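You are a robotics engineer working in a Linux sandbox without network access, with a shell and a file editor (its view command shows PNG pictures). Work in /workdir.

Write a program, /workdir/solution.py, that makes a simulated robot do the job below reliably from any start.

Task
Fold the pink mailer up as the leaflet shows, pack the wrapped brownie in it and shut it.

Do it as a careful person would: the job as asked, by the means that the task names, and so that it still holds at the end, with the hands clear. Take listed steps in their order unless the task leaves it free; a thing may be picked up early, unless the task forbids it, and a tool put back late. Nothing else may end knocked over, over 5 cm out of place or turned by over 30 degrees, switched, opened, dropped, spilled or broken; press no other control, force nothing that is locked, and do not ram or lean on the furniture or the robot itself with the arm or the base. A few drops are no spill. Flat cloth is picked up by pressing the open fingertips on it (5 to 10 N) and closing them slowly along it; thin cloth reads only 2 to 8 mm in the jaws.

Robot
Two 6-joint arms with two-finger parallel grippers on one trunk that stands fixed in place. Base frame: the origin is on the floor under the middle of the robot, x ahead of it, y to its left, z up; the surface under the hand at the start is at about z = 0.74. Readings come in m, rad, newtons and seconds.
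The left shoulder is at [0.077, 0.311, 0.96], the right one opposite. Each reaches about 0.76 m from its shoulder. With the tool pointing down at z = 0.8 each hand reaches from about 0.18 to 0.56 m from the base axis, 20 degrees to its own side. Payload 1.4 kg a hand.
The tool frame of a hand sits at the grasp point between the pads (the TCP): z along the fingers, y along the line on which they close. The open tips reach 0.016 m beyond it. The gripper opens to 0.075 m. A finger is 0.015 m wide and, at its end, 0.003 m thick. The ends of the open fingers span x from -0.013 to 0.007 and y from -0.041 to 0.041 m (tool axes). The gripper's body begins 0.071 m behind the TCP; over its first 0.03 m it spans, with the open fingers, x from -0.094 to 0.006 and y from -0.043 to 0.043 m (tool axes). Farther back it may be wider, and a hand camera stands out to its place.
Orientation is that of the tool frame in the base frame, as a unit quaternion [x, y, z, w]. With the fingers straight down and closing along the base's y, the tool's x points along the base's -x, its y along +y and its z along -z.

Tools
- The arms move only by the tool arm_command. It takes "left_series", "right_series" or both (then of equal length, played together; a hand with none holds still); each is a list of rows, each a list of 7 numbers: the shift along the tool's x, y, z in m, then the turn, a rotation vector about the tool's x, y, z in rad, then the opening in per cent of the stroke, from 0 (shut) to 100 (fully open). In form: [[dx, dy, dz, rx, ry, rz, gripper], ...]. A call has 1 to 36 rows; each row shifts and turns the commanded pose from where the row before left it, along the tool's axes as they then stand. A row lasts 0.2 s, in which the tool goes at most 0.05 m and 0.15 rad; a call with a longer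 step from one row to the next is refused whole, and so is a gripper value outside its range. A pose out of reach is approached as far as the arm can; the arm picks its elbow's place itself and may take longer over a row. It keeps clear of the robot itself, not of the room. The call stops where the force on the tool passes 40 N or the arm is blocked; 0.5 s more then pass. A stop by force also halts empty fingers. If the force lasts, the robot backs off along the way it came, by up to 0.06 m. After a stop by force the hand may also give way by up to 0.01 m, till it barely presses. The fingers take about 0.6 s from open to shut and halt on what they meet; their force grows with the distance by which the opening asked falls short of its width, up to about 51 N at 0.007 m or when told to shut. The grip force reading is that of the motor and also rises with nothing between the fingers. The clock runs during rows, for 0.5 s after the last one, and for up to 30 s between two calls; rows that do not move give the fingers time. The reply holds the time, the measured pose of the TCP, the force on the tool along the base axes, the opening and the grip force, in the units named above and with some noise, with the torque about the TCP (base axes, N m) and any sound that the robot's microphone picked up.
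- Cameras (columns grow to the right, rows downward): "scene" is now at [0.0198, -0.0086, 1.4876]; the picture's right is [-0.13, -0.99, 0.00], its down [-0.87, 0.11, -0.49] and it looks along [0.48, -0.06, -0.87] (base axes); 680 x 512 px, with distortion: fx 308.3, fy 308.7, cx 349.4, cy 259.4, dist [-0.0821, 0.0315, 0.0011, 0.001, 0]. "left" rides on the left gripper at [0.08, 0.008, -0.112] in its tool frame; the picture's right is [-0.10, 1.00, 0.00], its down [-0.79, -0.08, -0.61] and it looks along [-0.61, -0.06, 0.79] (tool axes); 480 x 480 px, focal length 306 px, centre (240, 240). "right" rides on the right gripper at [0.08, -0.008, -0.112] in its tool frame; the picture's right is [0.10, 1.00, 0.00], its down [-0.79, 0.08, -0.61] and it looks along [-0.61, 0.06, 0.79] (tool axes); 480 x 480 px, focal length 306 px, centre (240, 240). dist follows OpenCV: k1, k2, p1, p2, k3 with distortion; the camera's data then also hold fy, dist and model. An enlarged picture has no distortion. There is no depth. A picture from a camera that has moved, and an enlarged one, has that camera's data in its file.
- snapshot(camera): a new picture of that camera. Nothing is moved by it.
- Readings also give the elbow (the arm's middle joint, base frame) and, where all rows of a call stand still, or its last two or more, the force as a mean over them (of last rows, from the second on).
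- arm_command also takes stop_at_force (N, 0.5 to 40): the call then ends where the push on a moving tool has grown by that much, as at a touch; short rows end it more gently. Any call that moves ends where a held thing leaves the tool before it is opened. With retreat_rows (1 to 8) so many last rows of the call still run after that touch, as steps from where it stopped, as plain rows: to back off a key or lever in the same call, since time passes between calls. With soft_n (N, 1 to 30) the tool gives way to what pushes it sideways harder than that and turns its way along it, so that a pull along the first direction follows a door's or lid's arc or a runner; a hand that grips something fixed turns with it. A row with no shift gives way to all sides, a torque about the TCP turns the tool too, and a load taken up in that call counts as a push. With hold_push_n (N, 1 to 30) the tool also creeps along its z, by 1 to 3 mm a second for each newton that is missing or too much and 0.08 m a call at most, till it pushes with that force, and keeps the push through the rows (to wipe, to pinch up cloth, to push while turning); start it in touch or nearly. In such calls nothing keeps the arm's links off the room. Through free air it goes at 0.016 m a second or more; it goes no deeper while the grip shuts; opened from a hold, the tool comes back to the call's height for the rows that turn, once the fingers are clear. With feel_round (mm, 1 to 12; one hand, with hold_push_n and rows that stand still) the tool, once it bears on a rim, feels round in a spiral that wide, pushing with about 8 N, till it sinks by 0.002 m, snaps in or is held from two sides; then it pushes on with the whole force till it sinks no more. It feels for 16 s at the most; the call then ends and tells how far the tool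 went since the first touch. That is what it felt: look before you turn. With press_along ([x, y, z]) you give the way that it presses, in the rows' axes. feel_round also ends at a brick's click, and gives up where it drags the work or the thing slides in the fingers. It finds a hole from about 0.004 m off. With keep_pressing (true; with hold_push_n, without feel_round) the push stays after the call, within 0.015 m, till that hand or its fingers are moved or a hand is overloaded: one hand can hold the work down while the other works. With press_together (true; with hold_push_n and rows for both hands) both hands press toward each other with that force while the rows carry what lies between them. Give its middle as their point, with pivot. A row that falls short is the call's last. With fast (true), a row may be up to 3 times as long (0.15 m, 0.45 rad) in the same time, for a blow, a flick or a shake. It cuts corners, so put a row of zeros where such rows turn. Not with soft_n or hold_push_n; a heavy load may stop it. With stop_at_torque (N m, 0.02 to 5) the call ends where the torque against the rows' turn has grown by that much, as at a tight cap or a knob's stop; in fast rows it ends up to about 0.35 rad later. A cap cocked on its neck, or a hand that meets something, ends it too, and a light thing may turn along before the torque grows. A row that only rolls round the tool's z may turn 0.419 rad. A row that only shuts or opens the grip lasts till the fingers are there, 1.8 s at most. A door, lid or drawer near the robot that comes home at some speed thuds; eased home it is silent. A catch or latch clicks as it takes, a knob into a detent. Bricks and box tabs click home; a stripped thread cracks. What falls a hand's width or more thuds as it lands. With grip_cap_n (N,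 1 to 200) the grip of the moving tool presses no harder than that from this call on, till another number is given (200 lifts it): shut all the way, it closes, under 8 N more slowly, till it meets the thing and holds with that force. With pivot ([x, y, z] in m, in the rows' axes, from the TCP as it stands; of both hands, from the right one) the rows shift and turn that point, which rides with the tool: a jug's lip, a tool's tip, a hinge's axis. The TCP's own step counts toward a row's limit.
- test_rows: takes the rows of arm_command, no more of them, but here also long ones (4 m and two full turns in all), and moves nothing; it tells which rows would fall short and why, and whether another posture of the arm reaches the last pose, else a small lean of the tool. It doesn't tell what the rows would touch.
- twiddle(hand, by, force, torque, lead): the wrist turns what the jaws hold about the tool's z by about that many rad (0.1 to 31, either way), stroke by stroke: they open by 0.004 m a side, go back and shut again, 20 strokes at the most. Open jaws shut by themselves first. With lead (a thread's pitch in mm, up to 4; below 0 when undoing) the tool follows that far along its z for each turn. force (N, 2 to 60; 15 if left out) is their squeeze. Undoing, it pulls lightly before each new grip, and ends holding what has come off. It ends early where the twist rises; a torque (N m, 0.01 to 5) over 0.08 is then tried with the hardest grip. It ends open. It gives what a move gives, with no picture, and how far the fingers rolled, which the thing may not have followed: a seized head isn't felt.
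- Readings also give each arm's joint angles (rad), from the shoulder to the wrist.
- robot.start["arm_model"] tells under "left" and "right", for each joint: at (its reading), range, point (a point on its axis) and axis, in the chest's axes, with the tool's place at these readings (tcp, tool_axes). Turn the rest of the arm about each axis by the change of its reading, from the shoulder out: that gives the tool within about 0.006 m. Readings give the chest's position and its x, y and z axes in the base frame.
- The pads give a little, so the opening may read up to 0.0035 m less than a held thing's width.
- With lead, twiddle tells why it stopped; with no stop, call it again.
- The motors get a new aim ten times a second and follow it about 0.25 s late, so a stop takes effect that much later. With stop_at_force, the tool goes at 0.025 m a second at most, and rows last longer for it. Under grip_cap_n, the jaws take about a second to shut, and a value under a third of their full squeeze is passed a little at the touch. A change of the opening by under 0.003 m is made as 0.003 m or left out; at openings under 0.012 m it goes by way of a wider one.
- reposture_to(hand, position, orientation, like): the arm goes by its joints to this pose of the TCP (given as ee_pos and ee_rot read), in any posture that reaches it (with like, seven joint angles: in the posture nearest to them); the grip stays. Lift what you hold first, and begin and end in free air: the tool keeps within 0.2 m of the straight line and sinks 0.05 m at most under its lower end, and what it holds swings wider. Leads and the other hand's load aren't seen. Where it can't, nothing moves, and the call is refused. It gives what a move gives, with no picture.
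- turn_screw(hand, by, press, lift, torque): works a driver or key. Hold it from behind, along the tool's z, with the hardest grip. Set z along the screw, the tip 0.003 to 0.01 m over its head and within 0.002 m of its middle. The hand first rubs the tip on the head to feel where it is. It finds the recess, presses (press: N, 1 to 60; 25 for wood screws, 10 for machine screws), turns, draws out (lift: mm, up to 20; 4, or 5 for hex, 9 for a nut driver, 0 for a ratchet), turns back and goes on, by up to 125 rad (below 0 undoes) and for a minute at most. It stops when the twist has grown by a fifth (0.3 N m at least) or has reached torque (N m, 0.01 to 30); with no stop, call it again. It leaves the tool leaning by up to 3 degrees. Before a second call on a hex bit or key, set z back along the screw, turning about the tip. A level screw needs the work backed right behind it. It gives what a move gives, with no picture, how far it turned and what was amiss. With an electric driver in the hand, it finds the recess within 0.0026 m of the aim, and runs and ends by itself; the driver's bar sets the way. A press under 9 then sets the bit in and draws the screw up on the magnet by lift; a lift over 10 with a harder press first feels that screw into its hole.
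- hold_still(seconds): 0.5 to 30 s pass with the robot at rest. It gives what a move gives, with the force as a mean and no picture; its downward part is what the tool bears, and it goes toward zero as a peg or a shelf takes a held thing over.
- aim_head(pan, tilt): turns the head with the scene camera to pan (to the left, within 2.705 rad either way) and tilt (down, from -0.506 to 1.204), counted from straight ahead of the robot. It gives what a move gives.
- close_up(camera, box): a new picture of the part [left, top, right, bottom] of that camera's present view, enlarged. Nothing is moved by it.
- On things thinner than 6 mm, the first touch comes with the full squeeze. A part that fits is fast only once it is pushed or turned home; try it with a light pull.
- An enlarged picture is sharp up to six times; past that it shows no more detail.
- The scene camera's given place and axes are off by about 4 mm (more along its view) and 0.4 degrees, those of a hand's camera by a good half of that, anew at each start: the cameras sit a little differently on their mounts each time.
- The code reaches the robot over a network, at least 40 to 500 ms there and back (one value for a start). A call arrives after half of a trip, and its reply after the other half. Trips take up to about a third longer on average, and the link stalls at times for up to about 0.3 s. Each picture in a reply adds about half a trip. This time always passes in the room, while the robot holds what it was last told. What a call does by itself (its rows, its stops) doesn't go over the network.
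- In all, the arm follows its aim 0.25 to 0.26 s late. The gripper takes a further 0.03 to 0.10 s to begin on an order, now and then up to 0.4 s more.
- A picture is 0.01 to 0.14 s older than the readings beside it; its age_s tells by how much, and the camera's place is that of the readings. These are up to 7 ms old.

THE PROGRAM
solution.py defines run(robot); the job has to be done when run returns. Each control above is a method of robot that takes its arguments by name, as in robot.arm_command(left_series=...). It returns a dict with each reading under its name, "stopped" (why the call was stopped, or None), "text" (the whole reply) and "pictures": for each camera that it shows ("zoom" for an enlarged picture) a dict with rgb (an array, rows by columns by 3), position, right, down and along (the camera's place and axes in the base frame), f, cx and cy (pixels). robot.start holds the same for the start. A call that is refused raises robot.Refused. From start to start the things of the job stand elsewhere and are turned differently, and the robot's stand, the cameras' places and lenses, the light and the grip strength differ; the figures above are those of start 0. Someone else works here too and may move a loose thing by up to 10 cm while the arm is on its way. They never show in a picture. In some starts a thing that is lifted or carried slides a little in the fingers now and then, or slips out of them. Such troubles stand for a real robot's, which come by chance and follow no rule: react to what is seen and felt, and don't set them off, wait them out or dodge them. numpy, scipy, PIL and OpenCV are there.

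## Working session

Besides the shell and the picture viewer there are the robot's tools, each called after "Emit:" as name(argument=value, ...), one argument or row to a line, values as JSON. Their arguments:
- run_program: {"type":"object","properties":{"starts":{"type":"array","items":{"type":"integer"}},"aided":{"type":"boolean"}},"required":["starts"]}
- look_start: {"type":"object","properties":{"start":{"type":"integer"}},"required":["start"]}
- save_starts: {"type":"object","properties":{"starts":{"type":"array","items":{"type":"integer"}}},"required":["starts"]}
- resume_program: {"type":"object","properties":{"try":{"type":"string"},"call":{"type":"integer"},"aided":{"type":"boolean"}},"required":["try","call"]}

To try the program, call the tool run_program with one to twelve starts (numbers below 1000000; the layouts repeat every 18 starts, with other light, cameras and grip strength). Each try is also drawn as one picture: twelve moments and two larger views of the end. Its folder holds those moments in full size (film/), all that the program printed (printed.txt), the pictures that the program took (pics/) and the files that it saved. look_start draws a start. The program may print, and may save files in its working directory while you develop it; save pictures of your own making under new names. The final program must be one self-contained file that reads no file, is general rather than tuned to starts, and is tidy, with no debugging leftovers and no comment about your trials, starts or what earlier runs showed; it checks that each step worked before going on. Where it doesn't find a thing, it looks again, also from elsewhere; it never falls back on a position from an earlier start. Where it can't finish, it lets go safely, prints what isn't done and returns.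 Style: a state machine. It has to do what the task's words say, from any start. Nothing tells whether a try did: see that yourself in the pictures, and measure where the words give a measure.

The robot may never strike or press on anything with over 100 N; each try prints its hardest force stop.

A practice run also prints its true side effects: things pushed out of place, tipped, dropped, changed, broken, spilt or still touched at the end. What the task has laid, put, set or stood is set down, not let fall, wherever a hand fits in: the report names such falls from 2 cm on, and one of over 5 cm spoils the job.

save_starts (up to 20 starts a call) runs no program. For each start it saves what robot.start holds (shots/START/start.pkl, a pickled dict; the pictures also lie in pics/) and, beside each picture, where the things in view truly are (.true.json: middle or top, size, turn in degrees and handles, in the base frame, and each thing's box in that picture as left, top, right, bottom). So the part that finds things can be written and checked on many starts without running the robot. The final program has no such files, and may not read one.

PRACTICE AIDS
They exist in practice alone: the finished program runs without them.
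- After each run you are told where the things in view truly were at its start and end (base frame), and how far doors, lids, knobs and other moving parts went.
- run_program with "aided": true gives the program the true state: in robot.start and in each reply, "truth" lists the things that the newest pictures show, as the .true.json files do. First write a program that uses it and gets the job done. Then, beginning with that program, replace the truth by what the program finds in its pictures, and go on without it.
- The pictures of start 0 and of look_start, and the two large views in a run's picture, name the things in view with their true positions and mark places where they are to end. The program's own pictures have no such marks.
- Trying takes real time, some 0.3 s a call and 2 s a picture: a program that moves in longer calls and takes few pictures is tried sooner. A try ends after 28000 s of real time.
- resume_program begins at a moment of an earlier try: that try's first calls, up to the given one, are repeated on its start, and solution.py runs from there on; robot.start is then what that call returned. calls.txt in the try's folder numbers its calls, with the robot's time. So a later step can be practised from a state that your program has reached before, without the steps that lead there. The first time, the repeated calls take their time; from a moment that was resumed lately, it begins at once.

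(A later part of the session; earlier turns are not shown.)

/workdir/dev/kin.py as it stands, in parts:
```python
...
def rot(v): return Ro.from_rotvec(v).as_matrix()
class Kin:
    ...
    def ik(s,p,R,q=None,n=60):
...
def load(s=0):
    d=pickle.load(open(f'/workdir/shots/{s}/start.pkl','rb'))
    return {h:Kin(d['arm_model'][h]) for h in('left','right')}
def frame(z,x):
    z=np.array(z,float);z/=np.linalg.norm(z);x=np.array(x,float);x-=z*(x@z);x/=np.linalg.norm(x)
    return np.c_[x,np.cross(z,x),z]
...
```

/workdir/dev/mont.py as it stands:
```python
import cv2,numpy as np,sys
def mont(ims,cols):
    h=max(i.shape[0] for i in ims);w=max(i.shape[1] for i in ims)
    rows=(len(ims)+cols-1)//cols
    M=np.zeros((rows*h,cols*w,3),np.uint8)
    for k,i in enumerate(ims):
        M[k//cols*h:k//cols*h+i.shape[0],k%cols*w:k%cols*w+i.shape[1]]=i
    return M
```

```bash
cd /workdir; cut -c1-330 runs/003_start5/printed.txt; ls runs/003_start5/pics | wc -l;  ls runs/003_start5/pics | head -20
```

```text
start wall 0.0 t 0.0 [0.288, -0.5645, 0.9516] [0.009, 1.0, -0.008, 0.008] [-0.6, -0.2, -0.6] 0.075 None ['scene', 'right', 'left'] 16
zero wall 0.6 t 1.1 [0.2881, -0.5646, 0.9516] [0.009, 1.0, -0.009, 0.008] [0.2, 1.0, -0.6] 0.075 None [] 16
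zero wall 1.2 t 2.2 [0.2881, -0.5646, 0.9516] [0.009, 1.0, -0.009, 0.008] [-0.3, -0.5, -0.1] 0.075 None [] 16
zero wall 1.8 t 3.4 [0.2881, -0.5646, 0.9516] [0.009, 1.0, -0.009, 0.008] [0.1, 0.6, -0.3] 0.075 None [] 16
t: 3.4
left_ee_pos: [0.3209, 0.1041, 0.949]
left_ee_rot: [0.006, 1.0, 0.007, 0.009]
left_force: [-0.7, 0.1, 0.1]
left_mean force: [0.23, 0.08, 0.01]
left_wrist_torque: [-0.03, -0.03, -0.03]
left_finger_gap: 0.075
left_finger_force: 0.1
left_joint angles: [0.581, 0.346, 0.0, 1.538, 1.251, 1.592, 0.569]
left_elbow: [0.1511, 0.24, 1.2081]
right_ee_pos: [0.2881, -0.5646, 0.9516]
right_ee_rot: [0.009, 1.0, -0.009, 0.008]
right_force: [0.1, 0.6, -0.3]
right_mean force: [-0.12, -0.33, 0.11]
right_wrist_torque: [0.02, -0.05, -0.02]
right_finger_gap: 0.075
right_finger_force: 0.1
right_joint angles: [-0.771, 0.4, 0.0, 1.454, 1.265, 1.573, -0.754]
right_elbow: [0.1478, -0.386, 1.2031]
right joints allow a turn about the tool's z of: [2.967, -1.222]
chest position: [0.0001, 0.0001, 0.9601]
chest axes: [[1.0, 0.0, 0.0], [0.0, 1.0, 0.0], [0.0, 0.0, 1.0]]
head pan, tilt: [-0.342, 1.105]
dict_keys(['stopped', 'text', 't', 'left_ee_pos', 'left_ee_rot', 'left_force', 'left_mean force', 'left_wrist_torque', 'left_finger_gap', 'left_finger_force', 'left_joint angles', 'left_elbow', 'right_ee_pos', 'right_ee_rot', 'right_force', 'right_mean force', 'right_wrist_torque', 'right_finger_gap', 'right_finger_force', 'righ
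+y wall 2.8 t 5.1 [0.2915, -0.3655, 0.9475] [-0.01, 1.0, 0.003, -0.004] [7.7, -1.3, 3.1] 0.075 None [] 16
-y wall 4.0 t 6.8 [0.2897, -0.5642, 0.9526] [0.024, 0.999, -0.019, 0.019] [-7.0, 6.4, -2.9] 0.075 None [] 16
+y wall 4.9 t 8.6 [0.2922, -0.3645, 0.9474] [-0.011, 1.0, 0.003, -0.004] [7.5, -2.4, 3.1] 0.075 None [] 16
-y wall 5.8 t 10.3 [0.2917, -0.5646, 0.9527] [0.024, 0.999, -0.02, 0.02] [-7.0, 6.6, -4.2] 0.075 None [] 16
+y wall 7.3 t 12.1 [0.2916, -0.3649, 0.947] [-0.011, 1.0, 0.003, -0.005] [7.6, -2.0, 2.3] 0.075 None [] 16
dn2 wall 7.8 t 13.0 [0.2913, -0.3629, 0.9445] [0.002, 1.0, 0.003, -0.004] [8.1, -3.0, 2.5] 0.075 None [] 16
dn2 wall 8.4 t 13.9 [0.2918, -0.3631, 0.9434] [0.002, 1.0, 0.003, -0.003] [7.6, -2.2, 3.2] 0.075 None [] 16
dn2 wall 8.9 t 14.8 [0.2923, -0.3635, 0.9421] [0.002, 1.0, 0.002, -0.003] [6.8, -2.3, 3.5] 0.075 None [] 16
dn2 wall 9.4 t 15.8 [0.2917, -0.3633, 0.9398] [0.002, 1.0, 0.002, -0.003] [6.5, -1.6, 2.3] 0.075 None [] 16
dn2 wall 10.2 t 16.7 [0.2909, -0.3629, 0.9373] [0.002, 1.0, 0.002, -0.003] [7.4, -2.3, 2.8] 0.075 None [] 16
dn2 wall 10.8 t 17.6 [0.2914, -0.3632, 0.9364] [0.002, 1.0, 0.002, -0.002] [6.9, -2.3, 2.5] 0.075 None [] 16
up2 wall 11.3 t 18.6 [0.2916, -0.3633, 0.9363] [0.002, 1.0, 0.002, -0.001] [5.4, -2.3, 1.7] 0.075 None [] 16
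up2 wall 12.0 t 19.5 [0.2914, -0.3633, 0.9364] [0.002, 1.0, 0.002, -0.001] [4.5, -1.8, 1.1] 0.075 None [] 16
up2 wall 12.6 t 20.4 [0.2912, -0.3627, 0.9366] [0.002, 1.0, 0.002, -0.002] [3.2, -1.8, -1.9] 0.075 None [] 16
up2 wall 13.1 t 21.4 [0.2909, -0.3629, 0.9368] [0.002, 1.0, 0.002, -0.003] [0.2, -1.3, -3.2] 0.075 None [] 16
up2 wall 13.9 t 22.3 [0.2909, -0.3626, 0.9369] [0.002, 1.0, 0.002, -0.003] [0.4, -0.9, -4.3] 0.075 None [] 16
up2 wall 14.4 t 23.2 [0.2901, -0.3624, 0.9373] [0.003, 1.0, 0.002, -0.004] [0.2, -1.0, -5.0] 0.075 None [] 16
x2 wall 14.9 t 24.1 [0.2897, -0.3625, 0.9388] [0.003, 1.0, 0.002, -0.003] [1.2, 0.0, -5.2] 0.075 None [] 16
x2 wall 15.4 t 25.1 [0.29, -0.363, 0.9406] [0.003, 1.0, 0.001, 0.002] [3.0, -0.4, -1.9] 0.075 None [] 16
x2 wall 16.0 t 26.0 [0.2899, -0.363, 0.9421] [0.003, 1.0, 0.0, 0.004] [4.3, -1.1, -1.6] 0.075 None [] 16
x2 wall 16.5 t 26.9 [0.2899, -0.3631, 0.9436] [0.004, 1.0, -0.001, 0.009] [5.8, -1.1, 0.4] 0.075 None [] 16
x2 wall 17.4 t 27.9 [0.2899, -0.3633, 0.945] [0.004, 1.0, -0.002, 0.012] [8.0, -1.3, 0.4] 0.075 None [] 16
x2 wall 17.9 t 28.8 [0.289, -0.363, 0.946] [0.004, 1.0, -0.002, 0.014] [8.4, -1.4, 1.4] 0.075 None [] 16
zero36 wall 21.4 t 36.8 [0.288, -0.3632, 0.9453] [0.004, 1.0, -0.002, 0.012] [7.4, -0.8, 1.2] 0.075 None [] 16
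hold wall 26.2 t 47.5 [0.2869, -0.3632, 0.9452] [0.005, 1.0, -0.002, 0.011] [6.6, -1.1, 1.1] 0.075 None [] 16
snap 27.2 dict_keys(['stopped', 'text', 'taken', 'truth', 'pictures'])
{'stopped': None, 'text': 'right hand would fall short: row 1 (row 1: the arm would meet the other arm; short by 0.065 m and 0.0 rad; no clear posture reaches the last pose from here; it does with the tool turned by [0.524, -0.017, 0.0] rad about the base axes)', 'right hand would fall short': 'row 1 (row 1: the arm would meet t
8
000_left.json
000_left.png
000_right.json
000_right.png
000_scene.json
000_scene.png
036_right.json
036_right.png
```

```bash
cd /workdir
cat > dev/lib0.py <<'E'
import numpy as np, pickle, cv2
from kin import *
np.set_printoptions(precision=4,suppress=True,linewidth=200)
IDX=[0,1,3,4,5,6]
class W:
    def __init__(s,robot):
        s.r=robot;st=robot.start;s.last=st;s.log=[]
        s.K={h:Kin(st['arm_model'][h],st['chest position']) for h in('left','right')}
        s.cmd={h:s.pose(h) for h in s.K};s.g={h:100 for h in s.K}
    def pose(s,h): return np.array(s.last[h+'_ee_pos']),Ro.from_quat(s.last[h+'_ee_rot']).as_matrix()
    def move(s,v=.03,w=.12,**goal):
        n=1
        for h,(p,R,*g) in goal.items():
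            p0,R0=s.cmd[h];n=max(n,np.linalg.norm(p-p0)/v,np.linalg.norm(Ro.from_matrix(R0.T@R).as_rotvec())/w)
        n=int(np.ceil(n));rows={}
        for h,(p,R,*g) in goal.items():
            p0,R0=s.cmd[h];rv=Ro.from_matrix(R0.T@R).as_rotvec()/n
            if g:s.g[h]=g[0]
            rows[h+'_series']=[[*((R0@rot(rv*i)).T@(p-p0)/n),*rv,s.g[h]] for i in range(n)]
            s.cmd[h]=(np.array(p,float),R)
        for i in range(0,n,36):
            s.last=s.r.arm_command(**{k:[list(map(float,x)) for x in r[i:i+36]] for k,r in rows.items()})
            if s.last['stopped']:print('STOP',s.last['stopped'])
        s.log.append(dict(cmd=dict(s.cmd),r={k:v for k,v in s.last.items()}))
    def snap(s,c):
        r=s.r.snapshot(camera=c);p=r['pictures'][c];s.log[-1].setdefault('pics',{})[c]=p;return p
    def zoom(s,c,box,n):
        r=s.r.close_up(camera=c,box=box);p=r['pictures']['zoom'];s.log[-1].setdefault('pics',{})[n]=p;cv2.imwrite(n+'.png',p['rgb'][...,::-1])
E
cat > solution.py <<'E'
import sys;sys.path.insert(0,'/workdir/dev')
from lib0 import *
def run(robot):
    w=W(robot);rg=np.random.default_rng(0);D=frame([0,0,-1],[-1,0,0]);A=np.array
    w.move(left=(A([.3,.33,.95]),D),right=(A([.3,-.33,.95]),D))
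    w.snap('scene')
    for h,sg in(('right',-1),('left',1)):
        q=None;k=0
        while k<22:
            p=A([rg.uniform(.25,.42),sg*rg.uniform(-.05,.16),rg.uniform(.785,.9)])
            R=rot([-sg*rg.uniform(-.1,.7),0,0])@rot([0,rg.uniform(-.4,.3),0])@rot([0,0,-sg*rg.uniform(-.3,1.2)])@D
            q,e=w.K[h].ik(p,R)
            if e>1e-3 or np.min(np.minimum(q-w.K[h].rng[:,0],w.K[h].rng[:,1]-q))<.1 or R[2,0]<-.35: continue
            k+=1
            w.move(**{h:(p,R)});w.snap(h)
        w.move(**{h:(A([.3,.33*sg,.95]),D)})
    pickle.dump((robot.start['arm_model'],w.log),open('log.pkl','wb'))
    w.move(right=(A([.3,-.05,1.1]),frame([0,1,-.0],[0,0,1]),0));w.snap('scene')
    def at(n):
        p=w.snap('scene');d=w.pose('right')[0]-.04*w.pose('right')[1][:,2]-p['position'];x=d@p['right']/(d@p['along'])*p['f']+p['cx'];y=d@p['down']/(d@p['along'])*p['f']+p['cy']
        w.zoom('scene',[x-80,y-60,x+80,y+60],n)
    zc=A([.28,0,-.39]);zc/=np.linalg.norm(zc);up=np.cross(zc,[0,1,0])
    for g in(0,100):
        w.move(right=(A([.3,-.0,1.1]),frame([0,1,0],-zc),g));w.move(right=(*w.cmd['right'],g));at(f'fa{g}')
    for g in(100,0):
        w.move(right=(A([.3,-.0,1.1]),frame([0,1,0],-up),g));w.move(right=(*w.cmd['right'],g));at(f'fb{g}')
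    w.snap('right');w.zoom('right',[160,140,320,300],'own')
    pickle.dump((robot.start['arm_model'],w.log),open('log.pkl','wb'))
E
```

```text
(no output)
```

Emit:
run_program(
  starts=[5],
)

```text
start 5: the program ran to its end; ended at 136 s after 112 calls; force stops 0; side effects: none; picture: runs/004_start5/film.png
truly, at the start (base frame, m): pink mailer middle [0.341, 0.004, 0.741], turned -85.0 degrees; wrapped brownie middle [0.446, -0.252, 0.754], turned -179.0 degrees; pink mailer inside top [0.345, 0.005, 0.743], turned -85.0 degrees; pink mailer left outer wall middle [0.33, 0.121, 0.741], turned to -0.0 degrees (shut 90.0, open 0.0); pink mailer left wall top middle [0.327, 0.153, 0.741], turned to 0.0 degrees (shut 90.0, open 0.0); pink mailer left front ear middle [0.247, 0.106, 0.741], turned to -0.0 degrees (shut 90.0, open 0.0); pink mailer left inner wall middle [0.324, 0.185, 0.741], turned to 0.0 degrees (shut 90.0, open 0.0); pink mailer left back ear middle [0.415, 0.121, 0.741], turned to 0.0 degrees (shut 90.0, open 0.0); pink mailer front wall middle [0.256, -0.003, 0.741], turned to 0.0 degrees (shut 90.0, open 0.0); pink mailer back wall middle [0.426, 0.012, 0.741], turned to -0.0 degrees (shut 90.0, open 0.0); pink mailer left lid wing middle [0.501, 0.117, 0.741], turned to 0.0 degrees (shut 90.0, open 0.0); pink mailer lid middle [0.509, 0.02, 0.741], turned to -0.0 degrees (shut 90.0, open 0.0); pink mailer right outer wall middle [0.351, -0.113, 0.741], turned to -0.0 degrees (shut 90.0, open 0.0); pink mailer right front ear middle [0.267, -0.113, 0.741], turned to -0.0 degrees (shut 90.0, open 0.0); pink mailer right back ear middle [0.434, -0.098, 0.741], turned to 0.0 degrees (shut 90.0, open 0.0); pink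 mailer right wall top middle [0.354, -0.145, 0.741], turned to 0.0 degrees (shut 90.0, open 0.0)
truly, at the end (base frame, m): pink mailer middle [0.341, 0.004, 0.741], turned -85.0 degrees; wrapped brownie middle [0.446, -0.252, 0.754], turned -179.0 degrees; pink mailer inside top [0.345, 0.005, 0.743], turned -85.0 degrees; pink mailer right inner wall middle [0.357, -0.177, 0.741], turned to 0.0 degrees (shut 90.0, open 0.0); pink mailer right wall top middle [0.354, -0.145, 0.741], turned to 0.0 degrees (shut 90.0, open 0.0); pink mailer right front ear middle [0.267, -0.113, 0.741], turned to -0.0 degrees (shut 90.0, open 0.0); pink mailer left inner wall middle [0.324, 0.185, 0.741], turned to 0.0 degrees (shut 90.0, open 0.0); pink mailer right outer wall middle [0.351, -0.113, 0.741], turned to -0.0 degrees (shut 90.0, open 0.0); pink mailer left wall top middle [0.327, 0.153, 0.741], turned to 0.0 degrees (shut 90.0, open 0.0); pink mailer right back ear middle [0.434, -0.098, 0.741], turned to 0.0 degrees (shut 90.0, open 0.0); pink mailer left outer wall middle [0.33, 0.121, 0.741], turned to -0.0 degrees (shut 90.0, open 0.0); pink mailer left front ear middle [0.247, 0.106, 0.741], turned to -0.0 degrees (shut 90.0, open 0.0); pink mailer left back ear middle [0.415, 0.121, 0.741], turned to 0.0 degrees (shut 90.0, open 0.0); pink mailer front wall middle [0.256, -0.003, 0.741], turned to 0.0 degrees (shut 90.0, open 0.0); pink mailer right lid wing middle [0.519, -0.078, 0.741], turned to 0.0 degrees (shut 90.0, open 0.0); pink mailer left lid wing middle [0.501, 0.117, 0.741], turned to 0.0 degrees (shut 90.0, open 0.0)
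truly, parts that move: pink mailer left outer wall turns from 90 (shut) to 0 (open) degrees: -0 at the start, -0 to -0 on the way, -0 at the end; pink mailer left wall top turns from 90 (shut) to 0 (open) degrees: 0 at the start, 0 to 0 on the way, 0 at the end; pink mailer left front ear turns from 90 (shut) to 0 (open) degrees: -0 at the start, -0 to -0 on the way, -0 at the end; pink mailer left inner wall turns from 90 (shut) to 0 (open) degrees: 0 at the start, 0 to 0 on the way, 0 at the end; pink mailer left back ear turns from 90 (shut) to 0 (open) degrees: 0 at the start, 0 to 0 on the way, 0 at the end; pink mailer front wall turns from 90 (shut) to 0 (open) degrees: 0 at the start, 0 to 0 on the way, 0 at the end; pink mailer back wall turns from 90 (shut) to 0 (open) degrees: -0 at the start, -0 to -0 on the way, -0 at the end; pink mailer left lid wing turns from 90 (shut) to 0 (open) degrees: 0 at the start, 0 to 0 on the way, 0 at the end
```

```bash
cd /workdir; python3 -c "
import sys;sys.path.insert(0,'dev')
from mont import *
d='runs/004_start5/'
cv2.imwrite('view/a.png',mont([cv2.convertScaleAbs(cv2.imread(d+n+'.png'),alpha=2.2) for n in ('fa0','fa100','fb0','fb100')],2))
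import glob
f=sorted(glob.glob(d+'pics/*_right.png'))
cv2.imwrite('view/b.png',mont([cv2.imread(x) for x in f[1:6]+f[-1:]],3))
"
cat > dev/ident.py <<'E'
import sys;sys.path.insert(0,'/workdir/dev')
from lib0 import *
am,log=pickle.load(open('/workdir/runs/004_start5/log.pkl','rb'))
for h in('right','left'):
    K=Kin(am[h],(0.0001,.0001,.9601));E=[];T=[];DQ=[];prev=None;FE=[]
    for L in log[:47]:
        r=L['r'];q=np.array(r[h+'_joint angles'])[IDX]
        qc,e=K.ik(*L['cmd'][h],q)
        p,R,J,_=K.fk(q,True)
        if prev is not None and np.abs(qc-prev).max()>1e-3:
            E.append(qc-q);T.append(J.T@np.r_[r[h+'_force'],r[h+'_wrist_torque']]);DQ.append(qc-prev)
            FE.append(np.r_[p-r[h+'_ee_pos'],Ro.from_matrix(R@Ro.from_quat(r[h+'_ee_rot']).as_matrix().T).as_rotvec()])
        prev=qc
    E,T,DQ=map(np.array,(E,T,DQ));print(h,'fk err',np.abs(FE).max(0))
    for j in range(6):
        a,res=np.linalg.lstsq(np.c_[E[:,j],np.ones(len(E))],T[:,j],rcond=None)[:2]
        print(j,'kp',a,'res %.3f'%np.sqrt(res[0]/len(E)),'err+',np.round(E[DQ[:,j]>.05,j]*1000).astype(int),'err-',np.round(E[DQ[:,j]<-.05,j]*1000).astype(int))
E
python3 dev/ident.py
```

```text
right fk err [0.0005 0.0007 0.0005 0.0014 0.0029 0.0024]
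0 kp [-23.095    0.0481] res 0.865 err+ [-1  4  5  8  9  9  7  8  5] err- [ -3  -2  -3   8  -8 -11   1  -6  -4  -6  -3]
1 kp [19.9102  0.2466] res 1.069 err+ [24 20 21 29 22 28 24 21 26 26] err- [-40 -33 -21 -33 -30 -27 -31 -38 -27 -28]
2 kp [-131.5219    0.3498] res 1.065 err+ [20 14 16 24 24 23 25 21 20 14] err- [-20 -15  11 -26 -21 -30 -16  19 -21]
3 kp [27.7874  0.2518] res 1.831 err+ [38 13 29 11 18 42 24 54 14 42 20] err- [-37 -24 -34 -67 -29 -24 -33 -39 -46 -19]
4 kp [-5.9037 -0.0167] res 0.236 err+ [33 24 24 27 23 10 22 30 19] err- [-19 -31 -43 -42 -32 -26 -31 -22 -27  -3]
5 kp [-2.8794  0.0409] res 0.148 err+ [35 37 30 29 33 25 41 41 43 47] err- [-24 -19 -13 -16 -37 -36 -35 -19 -35 -35 -37 -49 -29]
left fk err [0.0006 0.0006 0.0007 0.0019 0.0027 0.0025]
0 kp [-28.052   -0.0317] res 0.625 err+ [4 7 3 9 9 4 5 9 6 6 6 7] err- [-1 -1 -5 -3 -5 -1  1 -2 -5  0 -2]
1 kp [32.2686  0.1371] res 0.839 err+ [31 29 24 15 26 31 26 25 28 18 28 25] err- [-28 -25 -25 -25 -23 -19 -24 -29 -27 -27 -20]
2 kp [-139.695   -0.296] res 0.851 err+ [ 19  16  15  16  17   6  22  10  18  22  18   5 -17] err- [-36  -2 -26 -22 -33 -31 -30 -27 -21 -21]
3 kp [39.9665  0.1907] res 1.794 err+ [-19  21  17  59  37  40  31  24  35  48  23] err- [ 28 -30 -58 -16 -21 -29 -30 -33 -33 -54 -23]
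4 kp [-3.1908  0.0359] res 0.237 err+ [28 41 26 31 33 43 24 37 39 19] err- [-19 -34 -24 -26 -28 -17 -31 -22 -25 -15 -29]
5 kp [-1.8685 -0.0019] res 0.212 err+ [26 33 37 34 26 51 20 32 47 18 20] err- [-30 -43 -23 -18 -34 -26 -32 -33 -27 -35]
```

View /workdir/view/a.png

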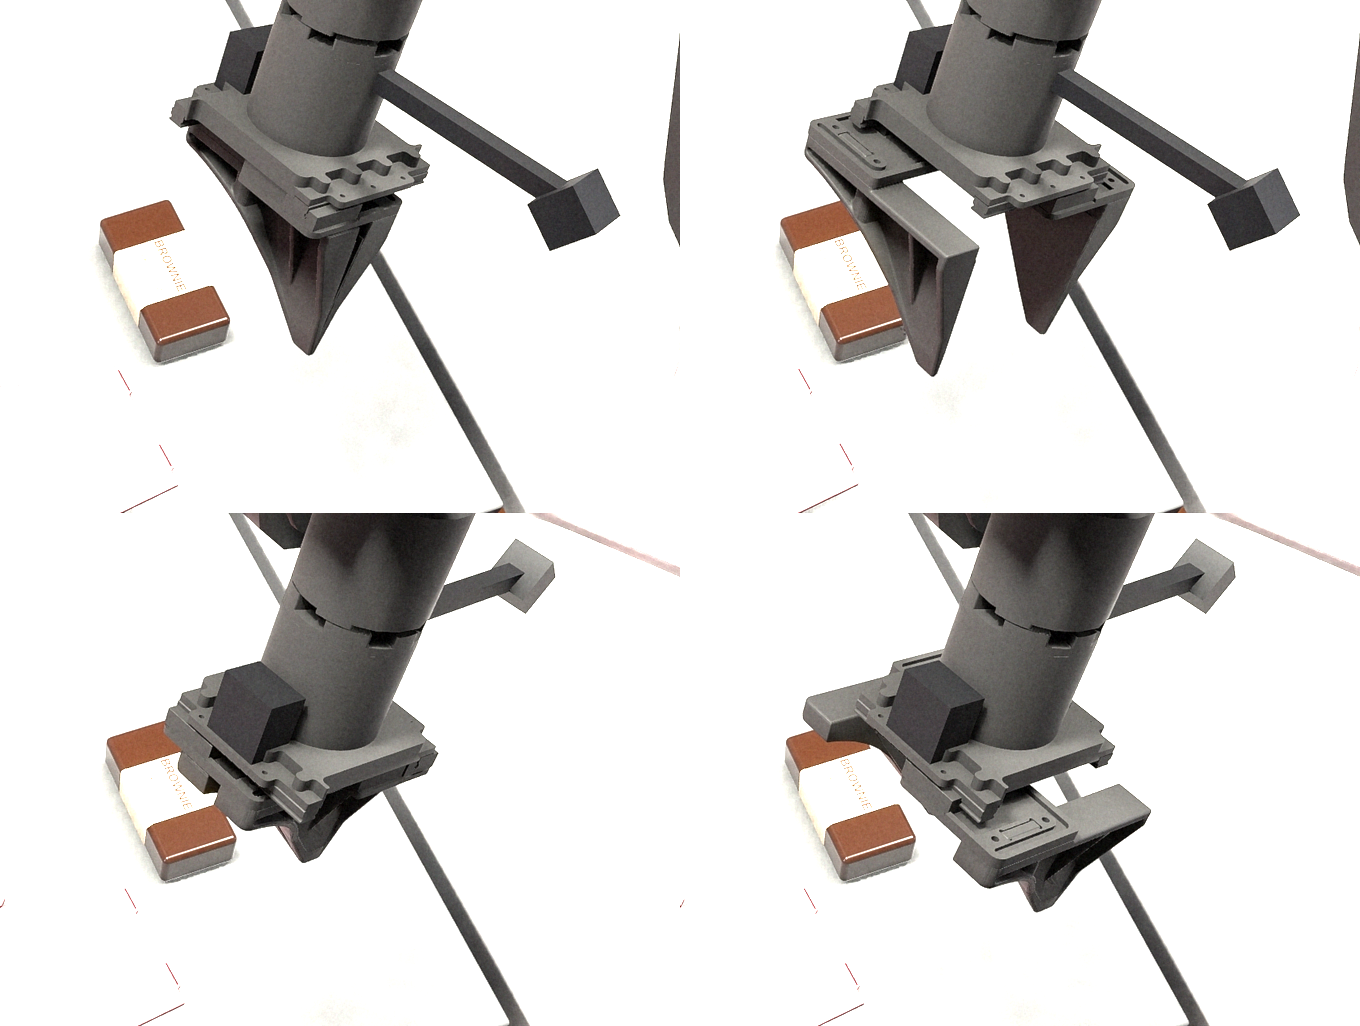

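View /workdir/view/b.png

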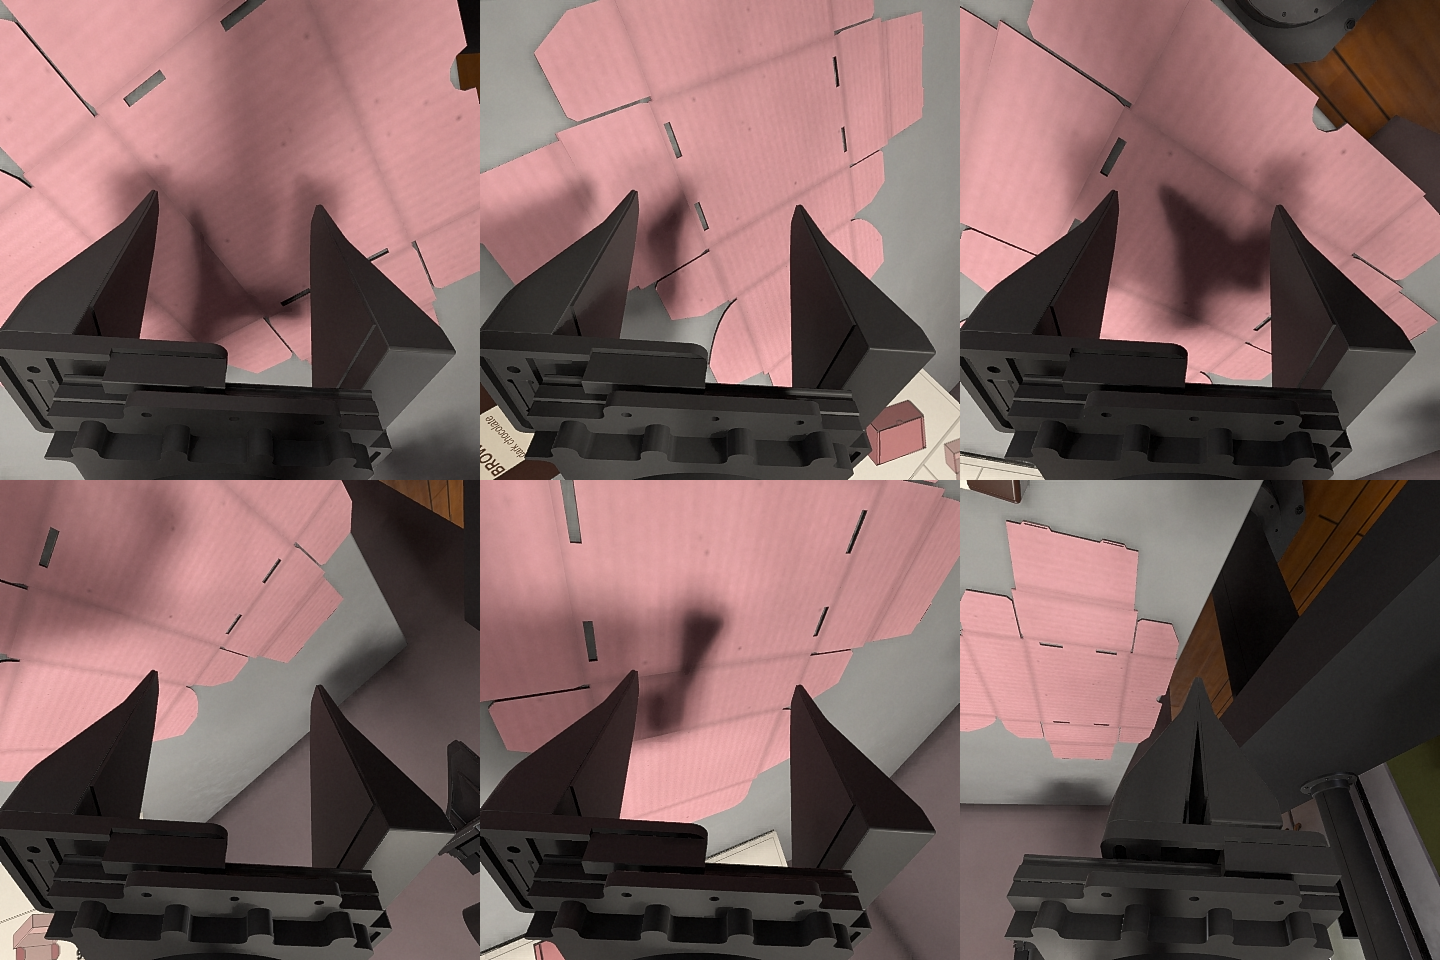

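```bash
cd /workdir; cat > dev/vis0.py <<'E'
import numpy as np,cv2
from kin import *
half=[(0,276),(52,276),(60,274.5),(66.4,270.1),(70.7,263.6),(72.2,256),(72.2,224),(77.2,224),(77.2,217.3),(126,200.4),(126,163.5),(112.6,143),(98.6,126.8),(84.6,117.6),(77.2,116.5),(77.2,114.5),(85.2,114.5),(85.2,112.5),(112.6,110.4),(137.4,96.4),(137.4,63.2),(134,59.6),(85.2,59.6),(85.2,56.5),(88,56.5),(93,57.8),(146.3,57.8),(146.3,53.6),(153,53.4),(209,51.2),(209,40),(212,39),(212,20),(209,19),(209,-19),(212,-20),(212,-39),(209,-40),(209,-51.2),(153,-53.4),(146.3,-53.6),(146.3,-57.8),(93,-57.8),(88,-56.5),(85.2,-56.5),(85.2,-59.6),(134,-59.6),(137.4,-63.2),(137.4,-96.4),(112.6,-110.4),(85.2,-112.5),(85.2,-114.5),(10.4,-114.5),(7.4,-107.1),(0,-104.1)]
OUT=np.array(half+[(-u,v) for u,v in half[-2:0:-1]])[::-1]
loops=[OUT]+[np.array([(a,c),(a,d),(b,d),(b,c)]) for a,b in((79.4,83.8),(-83.8,-79.4)) for c,d in((17.8,41.6),(-41.6,-17.8))]
P=[];N=[]
for L in loops:
    for a,b in zip(L,np.roll(L,-1,0)):
        l=np.linalg.norm(b-a)
        if l<4 or (abs(abs(a[1])-58.5)<1.5 and abs(abs(b[1])-58.5)<1.5) or min(abs(a[0]),abs(b[0]))>210:continue
        n=max(1,int(l/3))
        for t in (np.arange(n)+.5)/n:P.append(a+t*(b-a));N.append([(b-a)[1]/l,-(b-a)[0]/l])
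P=np.c_[np.array(P)/1000,np.full(len(P),.0027)];N=np.c_[N,np.zeros(len(N))]
def camT(p): 
    return np.array(p['position']),Ro.from_matrix(np.c_[p['right'],p['down'],p['along']]).as_matrix()
def proj(p,c,R,X):
    d=(X-c)@R;z=np.maximum(d[...,2],1e-3);return np.stack([d[...,0]/z*p['f']+p['cx']-.5,d[...,1]/z*p['f']+p['cy']-.5],-1)
def fit(p,c,R,sched=(30,30,20,14,8,5,3,3,3)):
    im=cv2.GaussianBlur(p['rgb'].astype('f4'),(0,0),.6);S=im.sum(2)+20
    a=(im[...,0]-im[...,1])/S;b=(im[...,2]-im[...,1])/S
    pk=np.exp(-((a-.125)/.06)**4-((b-.012)/.05)**4)*np.clip((im[...,0]-50)/30,0,1)
    ok=np.ones(pk.shape,np.uint8);cv2.fillPoly(ok,[np.array([(0,300),(150,180),(170,180),(165,330),(300,340),(300,190),(330,190),(480,340),(480,480),(0,480)])],0)
    c0=c.copy()
    for L in sched:
        x=proj(p,c,R,P);n=proj(p,c,R,P+1e-4*N)-x;tt=proj(p,c,R,P+1e-4*np.cross([0,0,1],N))-x
        m=np.c_[tt[:,1],-tt[:,0]];m/=np.linalg.norm(m,axis=1)[:,None]+1e-12;m*=np.sign((m*n).sum(1))[:,None]
        t=np.arange(-L-2,L+2.1,.5);X=(x[:,None]+t[None,:,None]*m[:,None]).astype('f4')
        g=lambda I:cv2.remap(I,X[...,0],X[...,1],cv2.INTER_LINEAR)
        pr=g(pk);v=g(ok).min(1)>0
        if L<=5: pr=g(im[...,0].copy());pr=pr/(pr.max(1,keepdims=True)+1)*2
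        d=(pr[:,:-2]-pr[:,2:]);sc=d*np.exp(-.5*(t[1:-1]/L)**2);k=np.clip(sc.argmax(1),1,d.shape[1]-2);i=np.arange(len(k))
        v&=d[i,k]>.08
        o=t[k+1]+.5*np.clip(.5*(d[i,k-1]-d[i,k+1])/np.minimum(d[i,k-1]-2*d[i,k]+d[i,k+1],-1e-6),-1,1)
        J=np.zeros((len(P),6))
        for j in range(6):
            e=np.zeros(6);e[j]=1e-5;J[:,j]=((proj(p,c+e[:3],rot(e[3:])@R,P)-x)*m).sum(1)/1e-5
        dx=np.zeros(6)
        for it in range(8):
            r=o-J@dx;w=v/(1+(r/(L/(2+it)))**2)**2
            dx=np.linalg.solve((J.T*w)@J+np.diag([1e4]*3+[1e2]*3)*L,(J.T*w)@o)
        c=c+dx[:3];R=rot(dx[3:])@R
    r=o-J@dx
    return c,R,int((v&(abs(r)<1)).sum()),int(v.sum()),np.median(abs(r[v]))
E
cat > dev/cal0.py <<'E'
import sys;sys.path.insert(0,'/workdir/dev')
from lib0 import *
from vis0 import *
np.set_printoptions(precision=1)
am,log=pickle.load(open('/workdir/runs/004_start5/log.pkl','rb'))
M=rot([0,0,np.radians(-84.8)]);m=np.array([.3408,.0042,.74]);out=[];acc=[]
for h in('right','left'):
  for L in log[:47]:
    p=L.get('pics',{}).get(h)
    if p is None:continue
    c,R=camT(p);c0,R0=M.T@(c-m),M.T@R
    c1,R1,n,nv,med=fit(p,c0,R0)
    r=L['r'];tp=np.array(r[h+'_ee_pos']);tR=Ro.from_quat(r[h+'_ee_rot']).as_matrix()
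    dR=M@R1@R.T;tp1=M@c1+m+dR@(tp-c)
    q=np.array(r[h+'_joint angles'])[IDX]
    K=Kin(am[h],(0.0001,.0001,.9601));q0,_=K.ik(tp,tR,q);q1,_=K.ik(tp1,dR@tR,q);qc,_=K.ik(*L['cmd'][h],q)
    if n>.75*nv: out.append((h,q0,q1,qc,tp,tR,tp1,dR@tR));acc.append((p,c1,R1))
    print(h[0],n,nv,'%.2f'%med,'dp',(tp1-tp)*1000,'dr',np.degrees(Ro.from_matrix(dR).as_rotvec()),'dq',np.round((q1-q0)*1000).astype(int),np.sign(qc-q0).astype(int))
pickle.dump((out,acc),open('/workdir/dev/cal0.pkl','wb'))
E
python3 dev/cal0.py
```

```text
r 66 77 0.23 dp [ 0.9 -0.7 -2.9] dr [-1.6 -1.6 -2.8] dq [ 4  6  1 -9 32 58] [ 1  1 -1  1 -1 -1]
r 281 287 0.15 dp [ 0.7  0.7 -3.2] dr [-2.   1.5 -1.7] dq [  6  11 -10   6  24  46] [-1 -1  1 -1 -1  1]
r 114 123 0.11 dp [ 1.5  0.4 -2.7] dr [-1.4 -0.8 -2.9] dq [ 3 11 -9  1 25 55] [ 1  1 -1  1  1 -1]
r 218 218 0.13 dp [-2.4  0.3 -3. ] dr [-1.9  1.4 -2.3] dq [10  4  0  4 29 52] [-1 -1  1 -1 -1 -1]
r 167 168 0.14 dp [ 1.4 -1.  -1.4] dr [-1.3  0.9 -2.7] dq [ 1  4 -6  9 24 47] [ 1  1  1 -1  1  1]
r 300 308 0.17 dp [ 0.7  1.6 -2.4] dr [-1.1  0.1 -2.7] dq [ 8  6  0 -6 22 53] [-1 -1 -1  1  1 -1]
r 208 215 0.12 dp [ 4.7 -0.9 -3.5] dr [-1.6 -0.6 -2.6] dq [-3  9 -3 -9 24 47] [ 1 -1  1  1  1  1]
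r 181 182 0.11 dp [ 3.2 -2.6 -1.8] dr [-0.6  0.9 -2.8] dq [-5  3 -2  9 19 41] [ 1  1  1 -1  1  1]
r 120 123 0.10 dp [-0.4 -1.  -2.1] dr [-1.  -1.  -3.1] dq [  4   0  10 -16  24  58] [ 1 -1  1  1  1 -1]
r 155 161 0.10 dp [-3.8 -1.4 -1.7] dr [-1.9 -0.1 -2.7] dq [13 -1 11 -7 31 61] [-1 -1 -1 -1 -1 -1]
r 272 287 0.16 dp [-0.6 -1.3 -1.6] dr [-1.3  0.1 -2.9] dq [ 5  2  3 -1 30 51] [ 1  1 -1  1 -1  1]
r 422 431 0.16 dp [ 0.3  0.3 -2.1] dr [-1.3  1.3 -2.2] dq [ 8  7 -3  0 25 48] [-1 -1  1 -1 -1  1]
r 233 241 0.15 dp [-2.8 -1.1 -0.8] dr [-1.1  0.6 -3.1] dq [ 6 -2  6 -2 25 58] [ 1  1 -1 -1  1 -1]
r 125 130 0.15 dp [ 4.6 -1.7 -5.1] dr [-1.1 -1.4 -2.6] dq [ -5   5   9 -22  24  45] [ 1 -1 -1  1  1  1]
r 273 274 0.12 dp [ 2.8 -1.7 -3. ] dr [-0.8  0.3 -3.1] dq [-2  8 -1  1 25 47] [ 1 -1  1 -1 -1 -1]
r 138 145 0.15 dp [ 1.7 -0.4 -3. ] dr [-1.2 -0.3 -3.1] dq [ 2 11 -9  2 27 54] [ 1  1 -1  1  1 -1]
r 97 98 0.14 dp [ 0.3  0.5 -2.8] dr [-2.1 -0.1 -2.8] dq [ 7 10 -8  1 30 58] [ 1 -1  1  1 -1 -1]
r 139 139 0.14 dp [ 1.6  1.7 -2.7] dr [-1.9  0.2 -2.2] dq [  7   9 -12   2  28  48] [-1  1 -1  1 -1  1]
r 323 331 0.13 dp [-2.5 -0.6 -2.1] dr [-0.7  0.  -3.3] dq [ 7  3  6 -4 23 61] [ 1 -1  1 -1  1 -1]
r 218 220 0.12 dp [ 0.4  0.9 -0.6] dr [-0.8  1.6 -2.2] dq [ 6  3 -9 16 23 44] [-1  1  1 -1 -1  1]
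r 349 358 0.13 dp [-1.7  1.7 -0.5] dr [-2.2  1.1 -1.9] dq [12 -3  2 -7 29 60] [-1  1 -1  1 -1 -1]
r 109 109 0.12 dp [ 2.1 -1.1 -2.3] dr [-1.8  0.8 -2.5] dq [  0   8 -11  11  25  46] [ 1  1 -1 -1  1  1]
l 112 120 0.27 dp [-0.  -5.3 -6.8] dr [-1.9 -2.9  2. ] dq [   5  -50  111 -124   -5   41] [ 1  1 -1  1 -1  1]
l 317 326 0.17 dp [ -3.1 -10.   -7.4] dr [-2.7 -1.9  2.2] dq [ 14 -31  70 -94 -12  54] [ 1 -1  1  1  1 -1]
l 272 278 0.18 dp [-3.2 -6.7 -5.9] dr [-1.3 -2.3  1.5] dq [  13  -58  119 -130   -5   45] [-1  1 -1 -1 -1  1]
l 242 246 0.15 dp [ -5.7 -12.3  -2.2] dr [-2.5 -1.2  1.4] dq [ 31 -17  50 -95   6  59] [ 1 -1  1 -1  1  1]
l 186 188 0.11 dp [ -4.6 -11.2  -3.5] dr [-2.7 -1.5  1.7] dq [ 20 -30  69 -99  -6  53] [-1  1 -1  1  1 -1]
l 267 274 0.13 dp [-0.5 -9.1 -5.6] dr [-1.6 -2.5  1.9] dq [ 19 -33  60 -94  -7  54] [-1 -1  1  1 -1 -1]
l 242 247 0.11 dp [ 0.6 -5.5 -0.3] dr [-1.3 -2.4  1.2] dq [ 10 -25  55 -95  -3  38] [-1  1  1 -1 -1  1]
l 168 176 0.19 dp [ 0.9 -3.8 -7.2] dr [-1.6 -3.2  2. ] dq [   0  -58  125 -141  -11   37] [ 1  1 -1  1  1  1]
l 183 183 0.18 dp [-1.  -5.8 -7.2] dr [-1.6 -2.5  2.2] dq [   6  -46   94 -111  -13   45] [ 1 -1  1 -1  1 -1]
l 152 152 0.12 dp [ -3.1 -10.4  -5.3] dr [-2.8 -1.8  1.5] dq [ 19 -23  58 -90 -11  46] [ 1 -1  1 -1  1  1]
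l 226 226 0.14 dp [-2.9 -9.7 -7.6] dr [-3.1 -1.6  2.2] dq [  11  -34   90 -111  -11   50] [ 1  1 -1  1  1 -1]
l 271 271 0.16 dp [-0.7 -9.5 -0.6] dr [-2.4 -2.3  1.6] dq [ 20 -31  48 -73   2  50] [-1 -1  1 -1 -1 -1]
l 141 141 0.10 dp [-0.5 -7.  -8.2] dr [-2.2 -2.7  2.2] dq [   8  -49  110 -124   -6   46] [ 1  1 -1  1 -1  1]
l 199 209 0.24 dp [-1.2 -6.9 -7.2] dr [-1.3 -2.8  1.8] dq [  15  -35   71 -104   -8   48] [-1 -1  1 -1 -1 -1]
l 237 245 0.16 dp [-1.  -7.7 -0.9] dr [-2.3 -1.6  1.6] dq [ 12 -19  54 -95  -2  47] [ 1  1 -1 -1  1 -1]
l 149 152 0.11 dp [-3.6 -9.  -7.2] dr [-3.3 -1.5  2. ] dq [  11  -31   82 -101  -10   50] [ 1  1 -1  1  1 -1]
l 190 195 0.12 dp [-2.6 -9.1 -5.7] dr [-2.5 -2.1  1.6] dq [ 16 -23  57 -81  -5  45] [-1 -1  1 -1 -1  1]
l 242 254 0.14 dp [-1.2 -9.2 -5.6] dr [-2.1 -2.5  2. ] dq [ 17 -31  57 -83  -7  52] [-1 -1  1  1 -1 -1]
l 300 307 0.13 dp [-2.  -9.7  1.3] dr [-2.2 -1.5  1.3] dq [ 26 -16  39 -85  12  52] [ 1 -1  1 -1 -1  1]
l 202 211 0.12 dp [-0.7 -9.3  0.5] dr [-3.  -2.2  1.1] dq [ 14 -26  57 -90  -8  39] [-1  1 -1  1  1  1]
l 297 301 0.15 dp [-1.9 -9.8 -6.4] dr [-3.  -2.   2.1] dq [  13  -42   95 -112   -5   51] [ 1  1 -1  1 -1 -1]
l 50 52 0.09 dp [-2.7 -7.9 -9.1] dr [-1.8 -2.6  1.8] dq [  14  -37   92 -118   -8   46] [-1  1  1 -1 -1  1]
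```

```bash
cd /workdir; cat > dev/cal1.py <<'E'
import sys;sys.path.insert(0,'/workdir/dev')
from lib0 import *
from vis0 import *
np.set_printoptions(precision=1)
am,log=pickle.load(open('/workdir/runs/004_start5/log.pkl','rb'))
out,acc=pickle.load(open('/workdir/dev/cal0.pkl','rb'))
KP=np.array([80,80,80,10,10,10.])
for h in('right','left'):
    K=Kin(am[h],(0.0001,.0001,.9601))
    for name,use in dict(off='o',off_tool='ot',off_tool_base='otb',bl='otbl',grav='otblg',geo='otblgp',lg='otlg').items():
        A=[];B=[]
        for hh,q0,q1,qc,tp,tR,tp1,tR1 in out:
            if hh!=h:continue
            p,R,J,Pt=K.fk(q0,True);cols=[]
            sk=lambda v:np.array([[0,-v[2],v[1]],[v[2],0,-v[0]],[-v[1],v[0],0]])
            if 'o' in use:cols.append(J*.05)
            if 't' in use:cols.append(np.block([[R*.005,0*R],[0*R,R*.01]]))
            if 'b' in use:cols.append(np.block([[np.eye(3)*.005,-sk(p-[.34,0,.74])*.01],[0*R,np.eye(3)*.01]]))
            if 'l' in use:cols.append(J*np.clip((qc-q0)/np.array([.005,.02,.015,.02,.02,.02]),-1,1)*.01)
            if 'g' in use:
                com=p+R@[-.04,0,-.12];tau=np.array([J[3:,j]@(np.cross(com-Pt[j],[0,0,-8.])+(j<3)*np.cross((Pt[3]+Pt[2])/2-Pt[j],[0,0,-15.])+(j<2)*np.cross((Pt[2]-Pt[1])/2,[0,0,-15])) for j in range(6)])
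                cols.append(J*tau/KP*.3)
            if 'p' in use:cols.append(np.vstack([np.c_[Pt[2]-Pt[1],Pt[3]-Pt[2]]*.02,np.zeros((3,2))]))
            Wt=np.array([1/.0005]*3+[1/.003]*3)
            A.append(np.hstack(cols)*Wt[:,None]);B.append(np.r_[tp1-tp,Ro.from_matrix(tR1@tR.T).as_rotvec()]*Wt)
        A=np.vstack(A);B=np.hstack(B);x=np.linalg.solve(A.T@A+np.eye(A.shape[1]),A.T@B);r=(B-A@x).reshape(-1,6)/Wt
        print(h,name,'res mm',r[:,:3].std(0)*1000,'mrad',r[:,3:].std(0)*1000)
        if name in('lg',):print(np.round(x[:6]*50,0),np.round(x[6:12]*[5,5,5,10,10,10],1),np.round(x[12:18]*10,1),np.round(x[18:]*.3,2))
# torque model
for h in('right',):
    K=Kin(am[h],(0.0001,.0001,.9601))
    for L in log[2:12]:
        r=L['r'];q=np.array(r[h+'_joint angles'])[IDX];qc,e=K.ik(*L['cmd'][h],q);p,R,J,Pt=K.fk(q,True);tau=KP*(qc-q)
        np.set_printoptions(precision=2)
        print(np.array(r[h+'_force']),np.array(r[h+'_wrist_torque']),'|',-np.linalg.solve(J.T,tau),'|',-np.linalg.pinv(J[:3].T)@tau)
U,V=np.meshgrid(np.arange(0,220,.2)/1000,np.arange(130,-125,-.2)/1000);S=0;Wt=0
ok=np.ones((480,480),'f4');cv2.fillPoly(ok,[np.array([(0,300),(150,180),(170,180),(165,330),(300,340),(300,190),(330,190),(480,340),(480,480),(0,480)])],0)
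for p,c,R in acc:
  for sg in(1,-1):
    X=np.stack([U*sg,V,U*0+.0027],-1);x=proj(p,c,R,X).astype('f4');d=np.linalg.norm(X-c,axis=-1)
    w=cv2.remap(ok,x[...,0],x[...,1],0)*((c[2]/d)/d)**4
    S=S+cv2.remap(p['rgb'][...,::-1].astype('f4'),x[...,0],x[...,1],2)*w[...,None];Wt=Wt+w
o=np.clip(S/(Wt[...,None]+1e-9),0,255).astype('u1')
for L in loops:cv2.polylines(o,[np.int32(np.c_[L[:,0]/.2,(130-L[:,1])/.2]*16)],True,(0,255,0),1,cv2.LINE_8,4)
cv2.imwrite('/workdir/view/a.png',o)
E
python3 dev/cal1.py
```

```text
right off res mm [1.5 1.3 1. ] mrad [3.8 3.8 4.2]
right off_tool res mm [1.  1.  0.7] mrad [3.5 4.3 3.5]
right off_tool_base res mm [0.9 0.9 0.5] mrad [3.9 3.6 3.3]
right bl res mm [0.4 0.4 0.3] mrad [2.4 2.3 1.2]
right grav res mm [0.3 0.3 0.3] mrad [1.4 1.5 1.1]
right geo res mm [0.3 0.3 0.3] mrad [1.4 1.5 1. ]
right lg res mm [0.4 0.4 0.5] mrad [2.2 1.8 1.7]
[  0. -13.   9.  -7.  25.  46.] [-1.9  1.8  1.5  1.6  3.   1.5] [-3.  -1.8 -0.7 -2.4 -2.3 -2.6] [ 0.   0.1  0.1  0.2 -0.1  0.1]
left off res mm [1.9 2.9 1.8] mrad [4.2 6.3 3.9]
left off_tool res mm [1.4 2.5 1.8] mrad [5.9 5.7 5.6]
left off_tool_base res mm [0.9 0.7 0.4] mrad [3.2 3.3 4. ]
left bl res mm [0.5 0.5 0.4] mrad [1.6 2.4 1.7]
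left grav res mm [0.4 0.4 0.3] mrad [1.1 1.8 1.7]
left geo res mm [0.4 0.4 0.2] mrad [1.1 1.8 1.7]
left lg res mm [0.9 2.1 0.8] mrad [6.9 5.3 3.2]
[ 12. -53.  35. -63.  -8.  42.] [ 2.5  0.3  4.3  6.9 -8.5 -1.7] [-3.1 -2.9 -2.  -1.4 -2.8 -4.9] [0.  0.3 0.  0.1 0.6 0.4]
[ 9.7  1.5 -2.4] [-0.13  0.05  0.1 ] | [19.96  0.82 -4.23 -0.29  4.43  3.82] | [ 3.79  3.68 -8.84]
[-8.  -7.6  1.2] [ 0.12  0.02 -0.07] | [-8.77 -8.98  1.42  2.48 -2.03 -0.55] | [-1.46 -2.33  4.28]
[8.6 4.9 0.2] [-0.21  0.07 -0.1 ] | [14.32  6.65 -0.28 -2.14  3.02  2.02] | [ 3.65  4.   -6.29]
[ 1.1 -0.8  3. ] [0.01 0.12 0.12] | [ 3.81 -1.63  6.18 -0.49  0.91  0.94] | [ 0.43 -1.57  4.99]
[ 4.1  2.7 -2.4] [ 0.17 -0.04 -0.06] | [ 4.19  3.1  -3.59 -0.21  1.    0.13] | [ 1.37  2.28 -5.28]
[ 4.2 -0.1  1.1] [ 0.1  -0.06  0.09] | [11.81  3.25  2.26 -0.84  2.34  0.96] | [ 3.81  1.36 -1.63]
[1.9 0.6 4.1] [-0.08  0.06  0.12] | [ 6.95  1.14  8.56 -2.04  1.83  1.22] | [ 1.27 -1.07  3.86]
[2.8 1.6 0.7] [ 0.17 -0.03 -0.12] | [ 5.    2.6  -0.25 -0.38  1.18 -0.47] | [ 2.45  0.27 -1.79]
[ 0.8  0.9 -4.7] [-0.19  0.09 -0.1 ] | [ 1.88  4.17 -6.88 -1.37  0.74 -0.18] | [-0.62  0.94 -8.63]
[-10.5  -6.8  -1.8] [-0.06 -0.18  0.07] | [-20.1  -13.78  -5.     3.52  -5.34  -0.75] | [-3.5  -4.41  4.19]
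```

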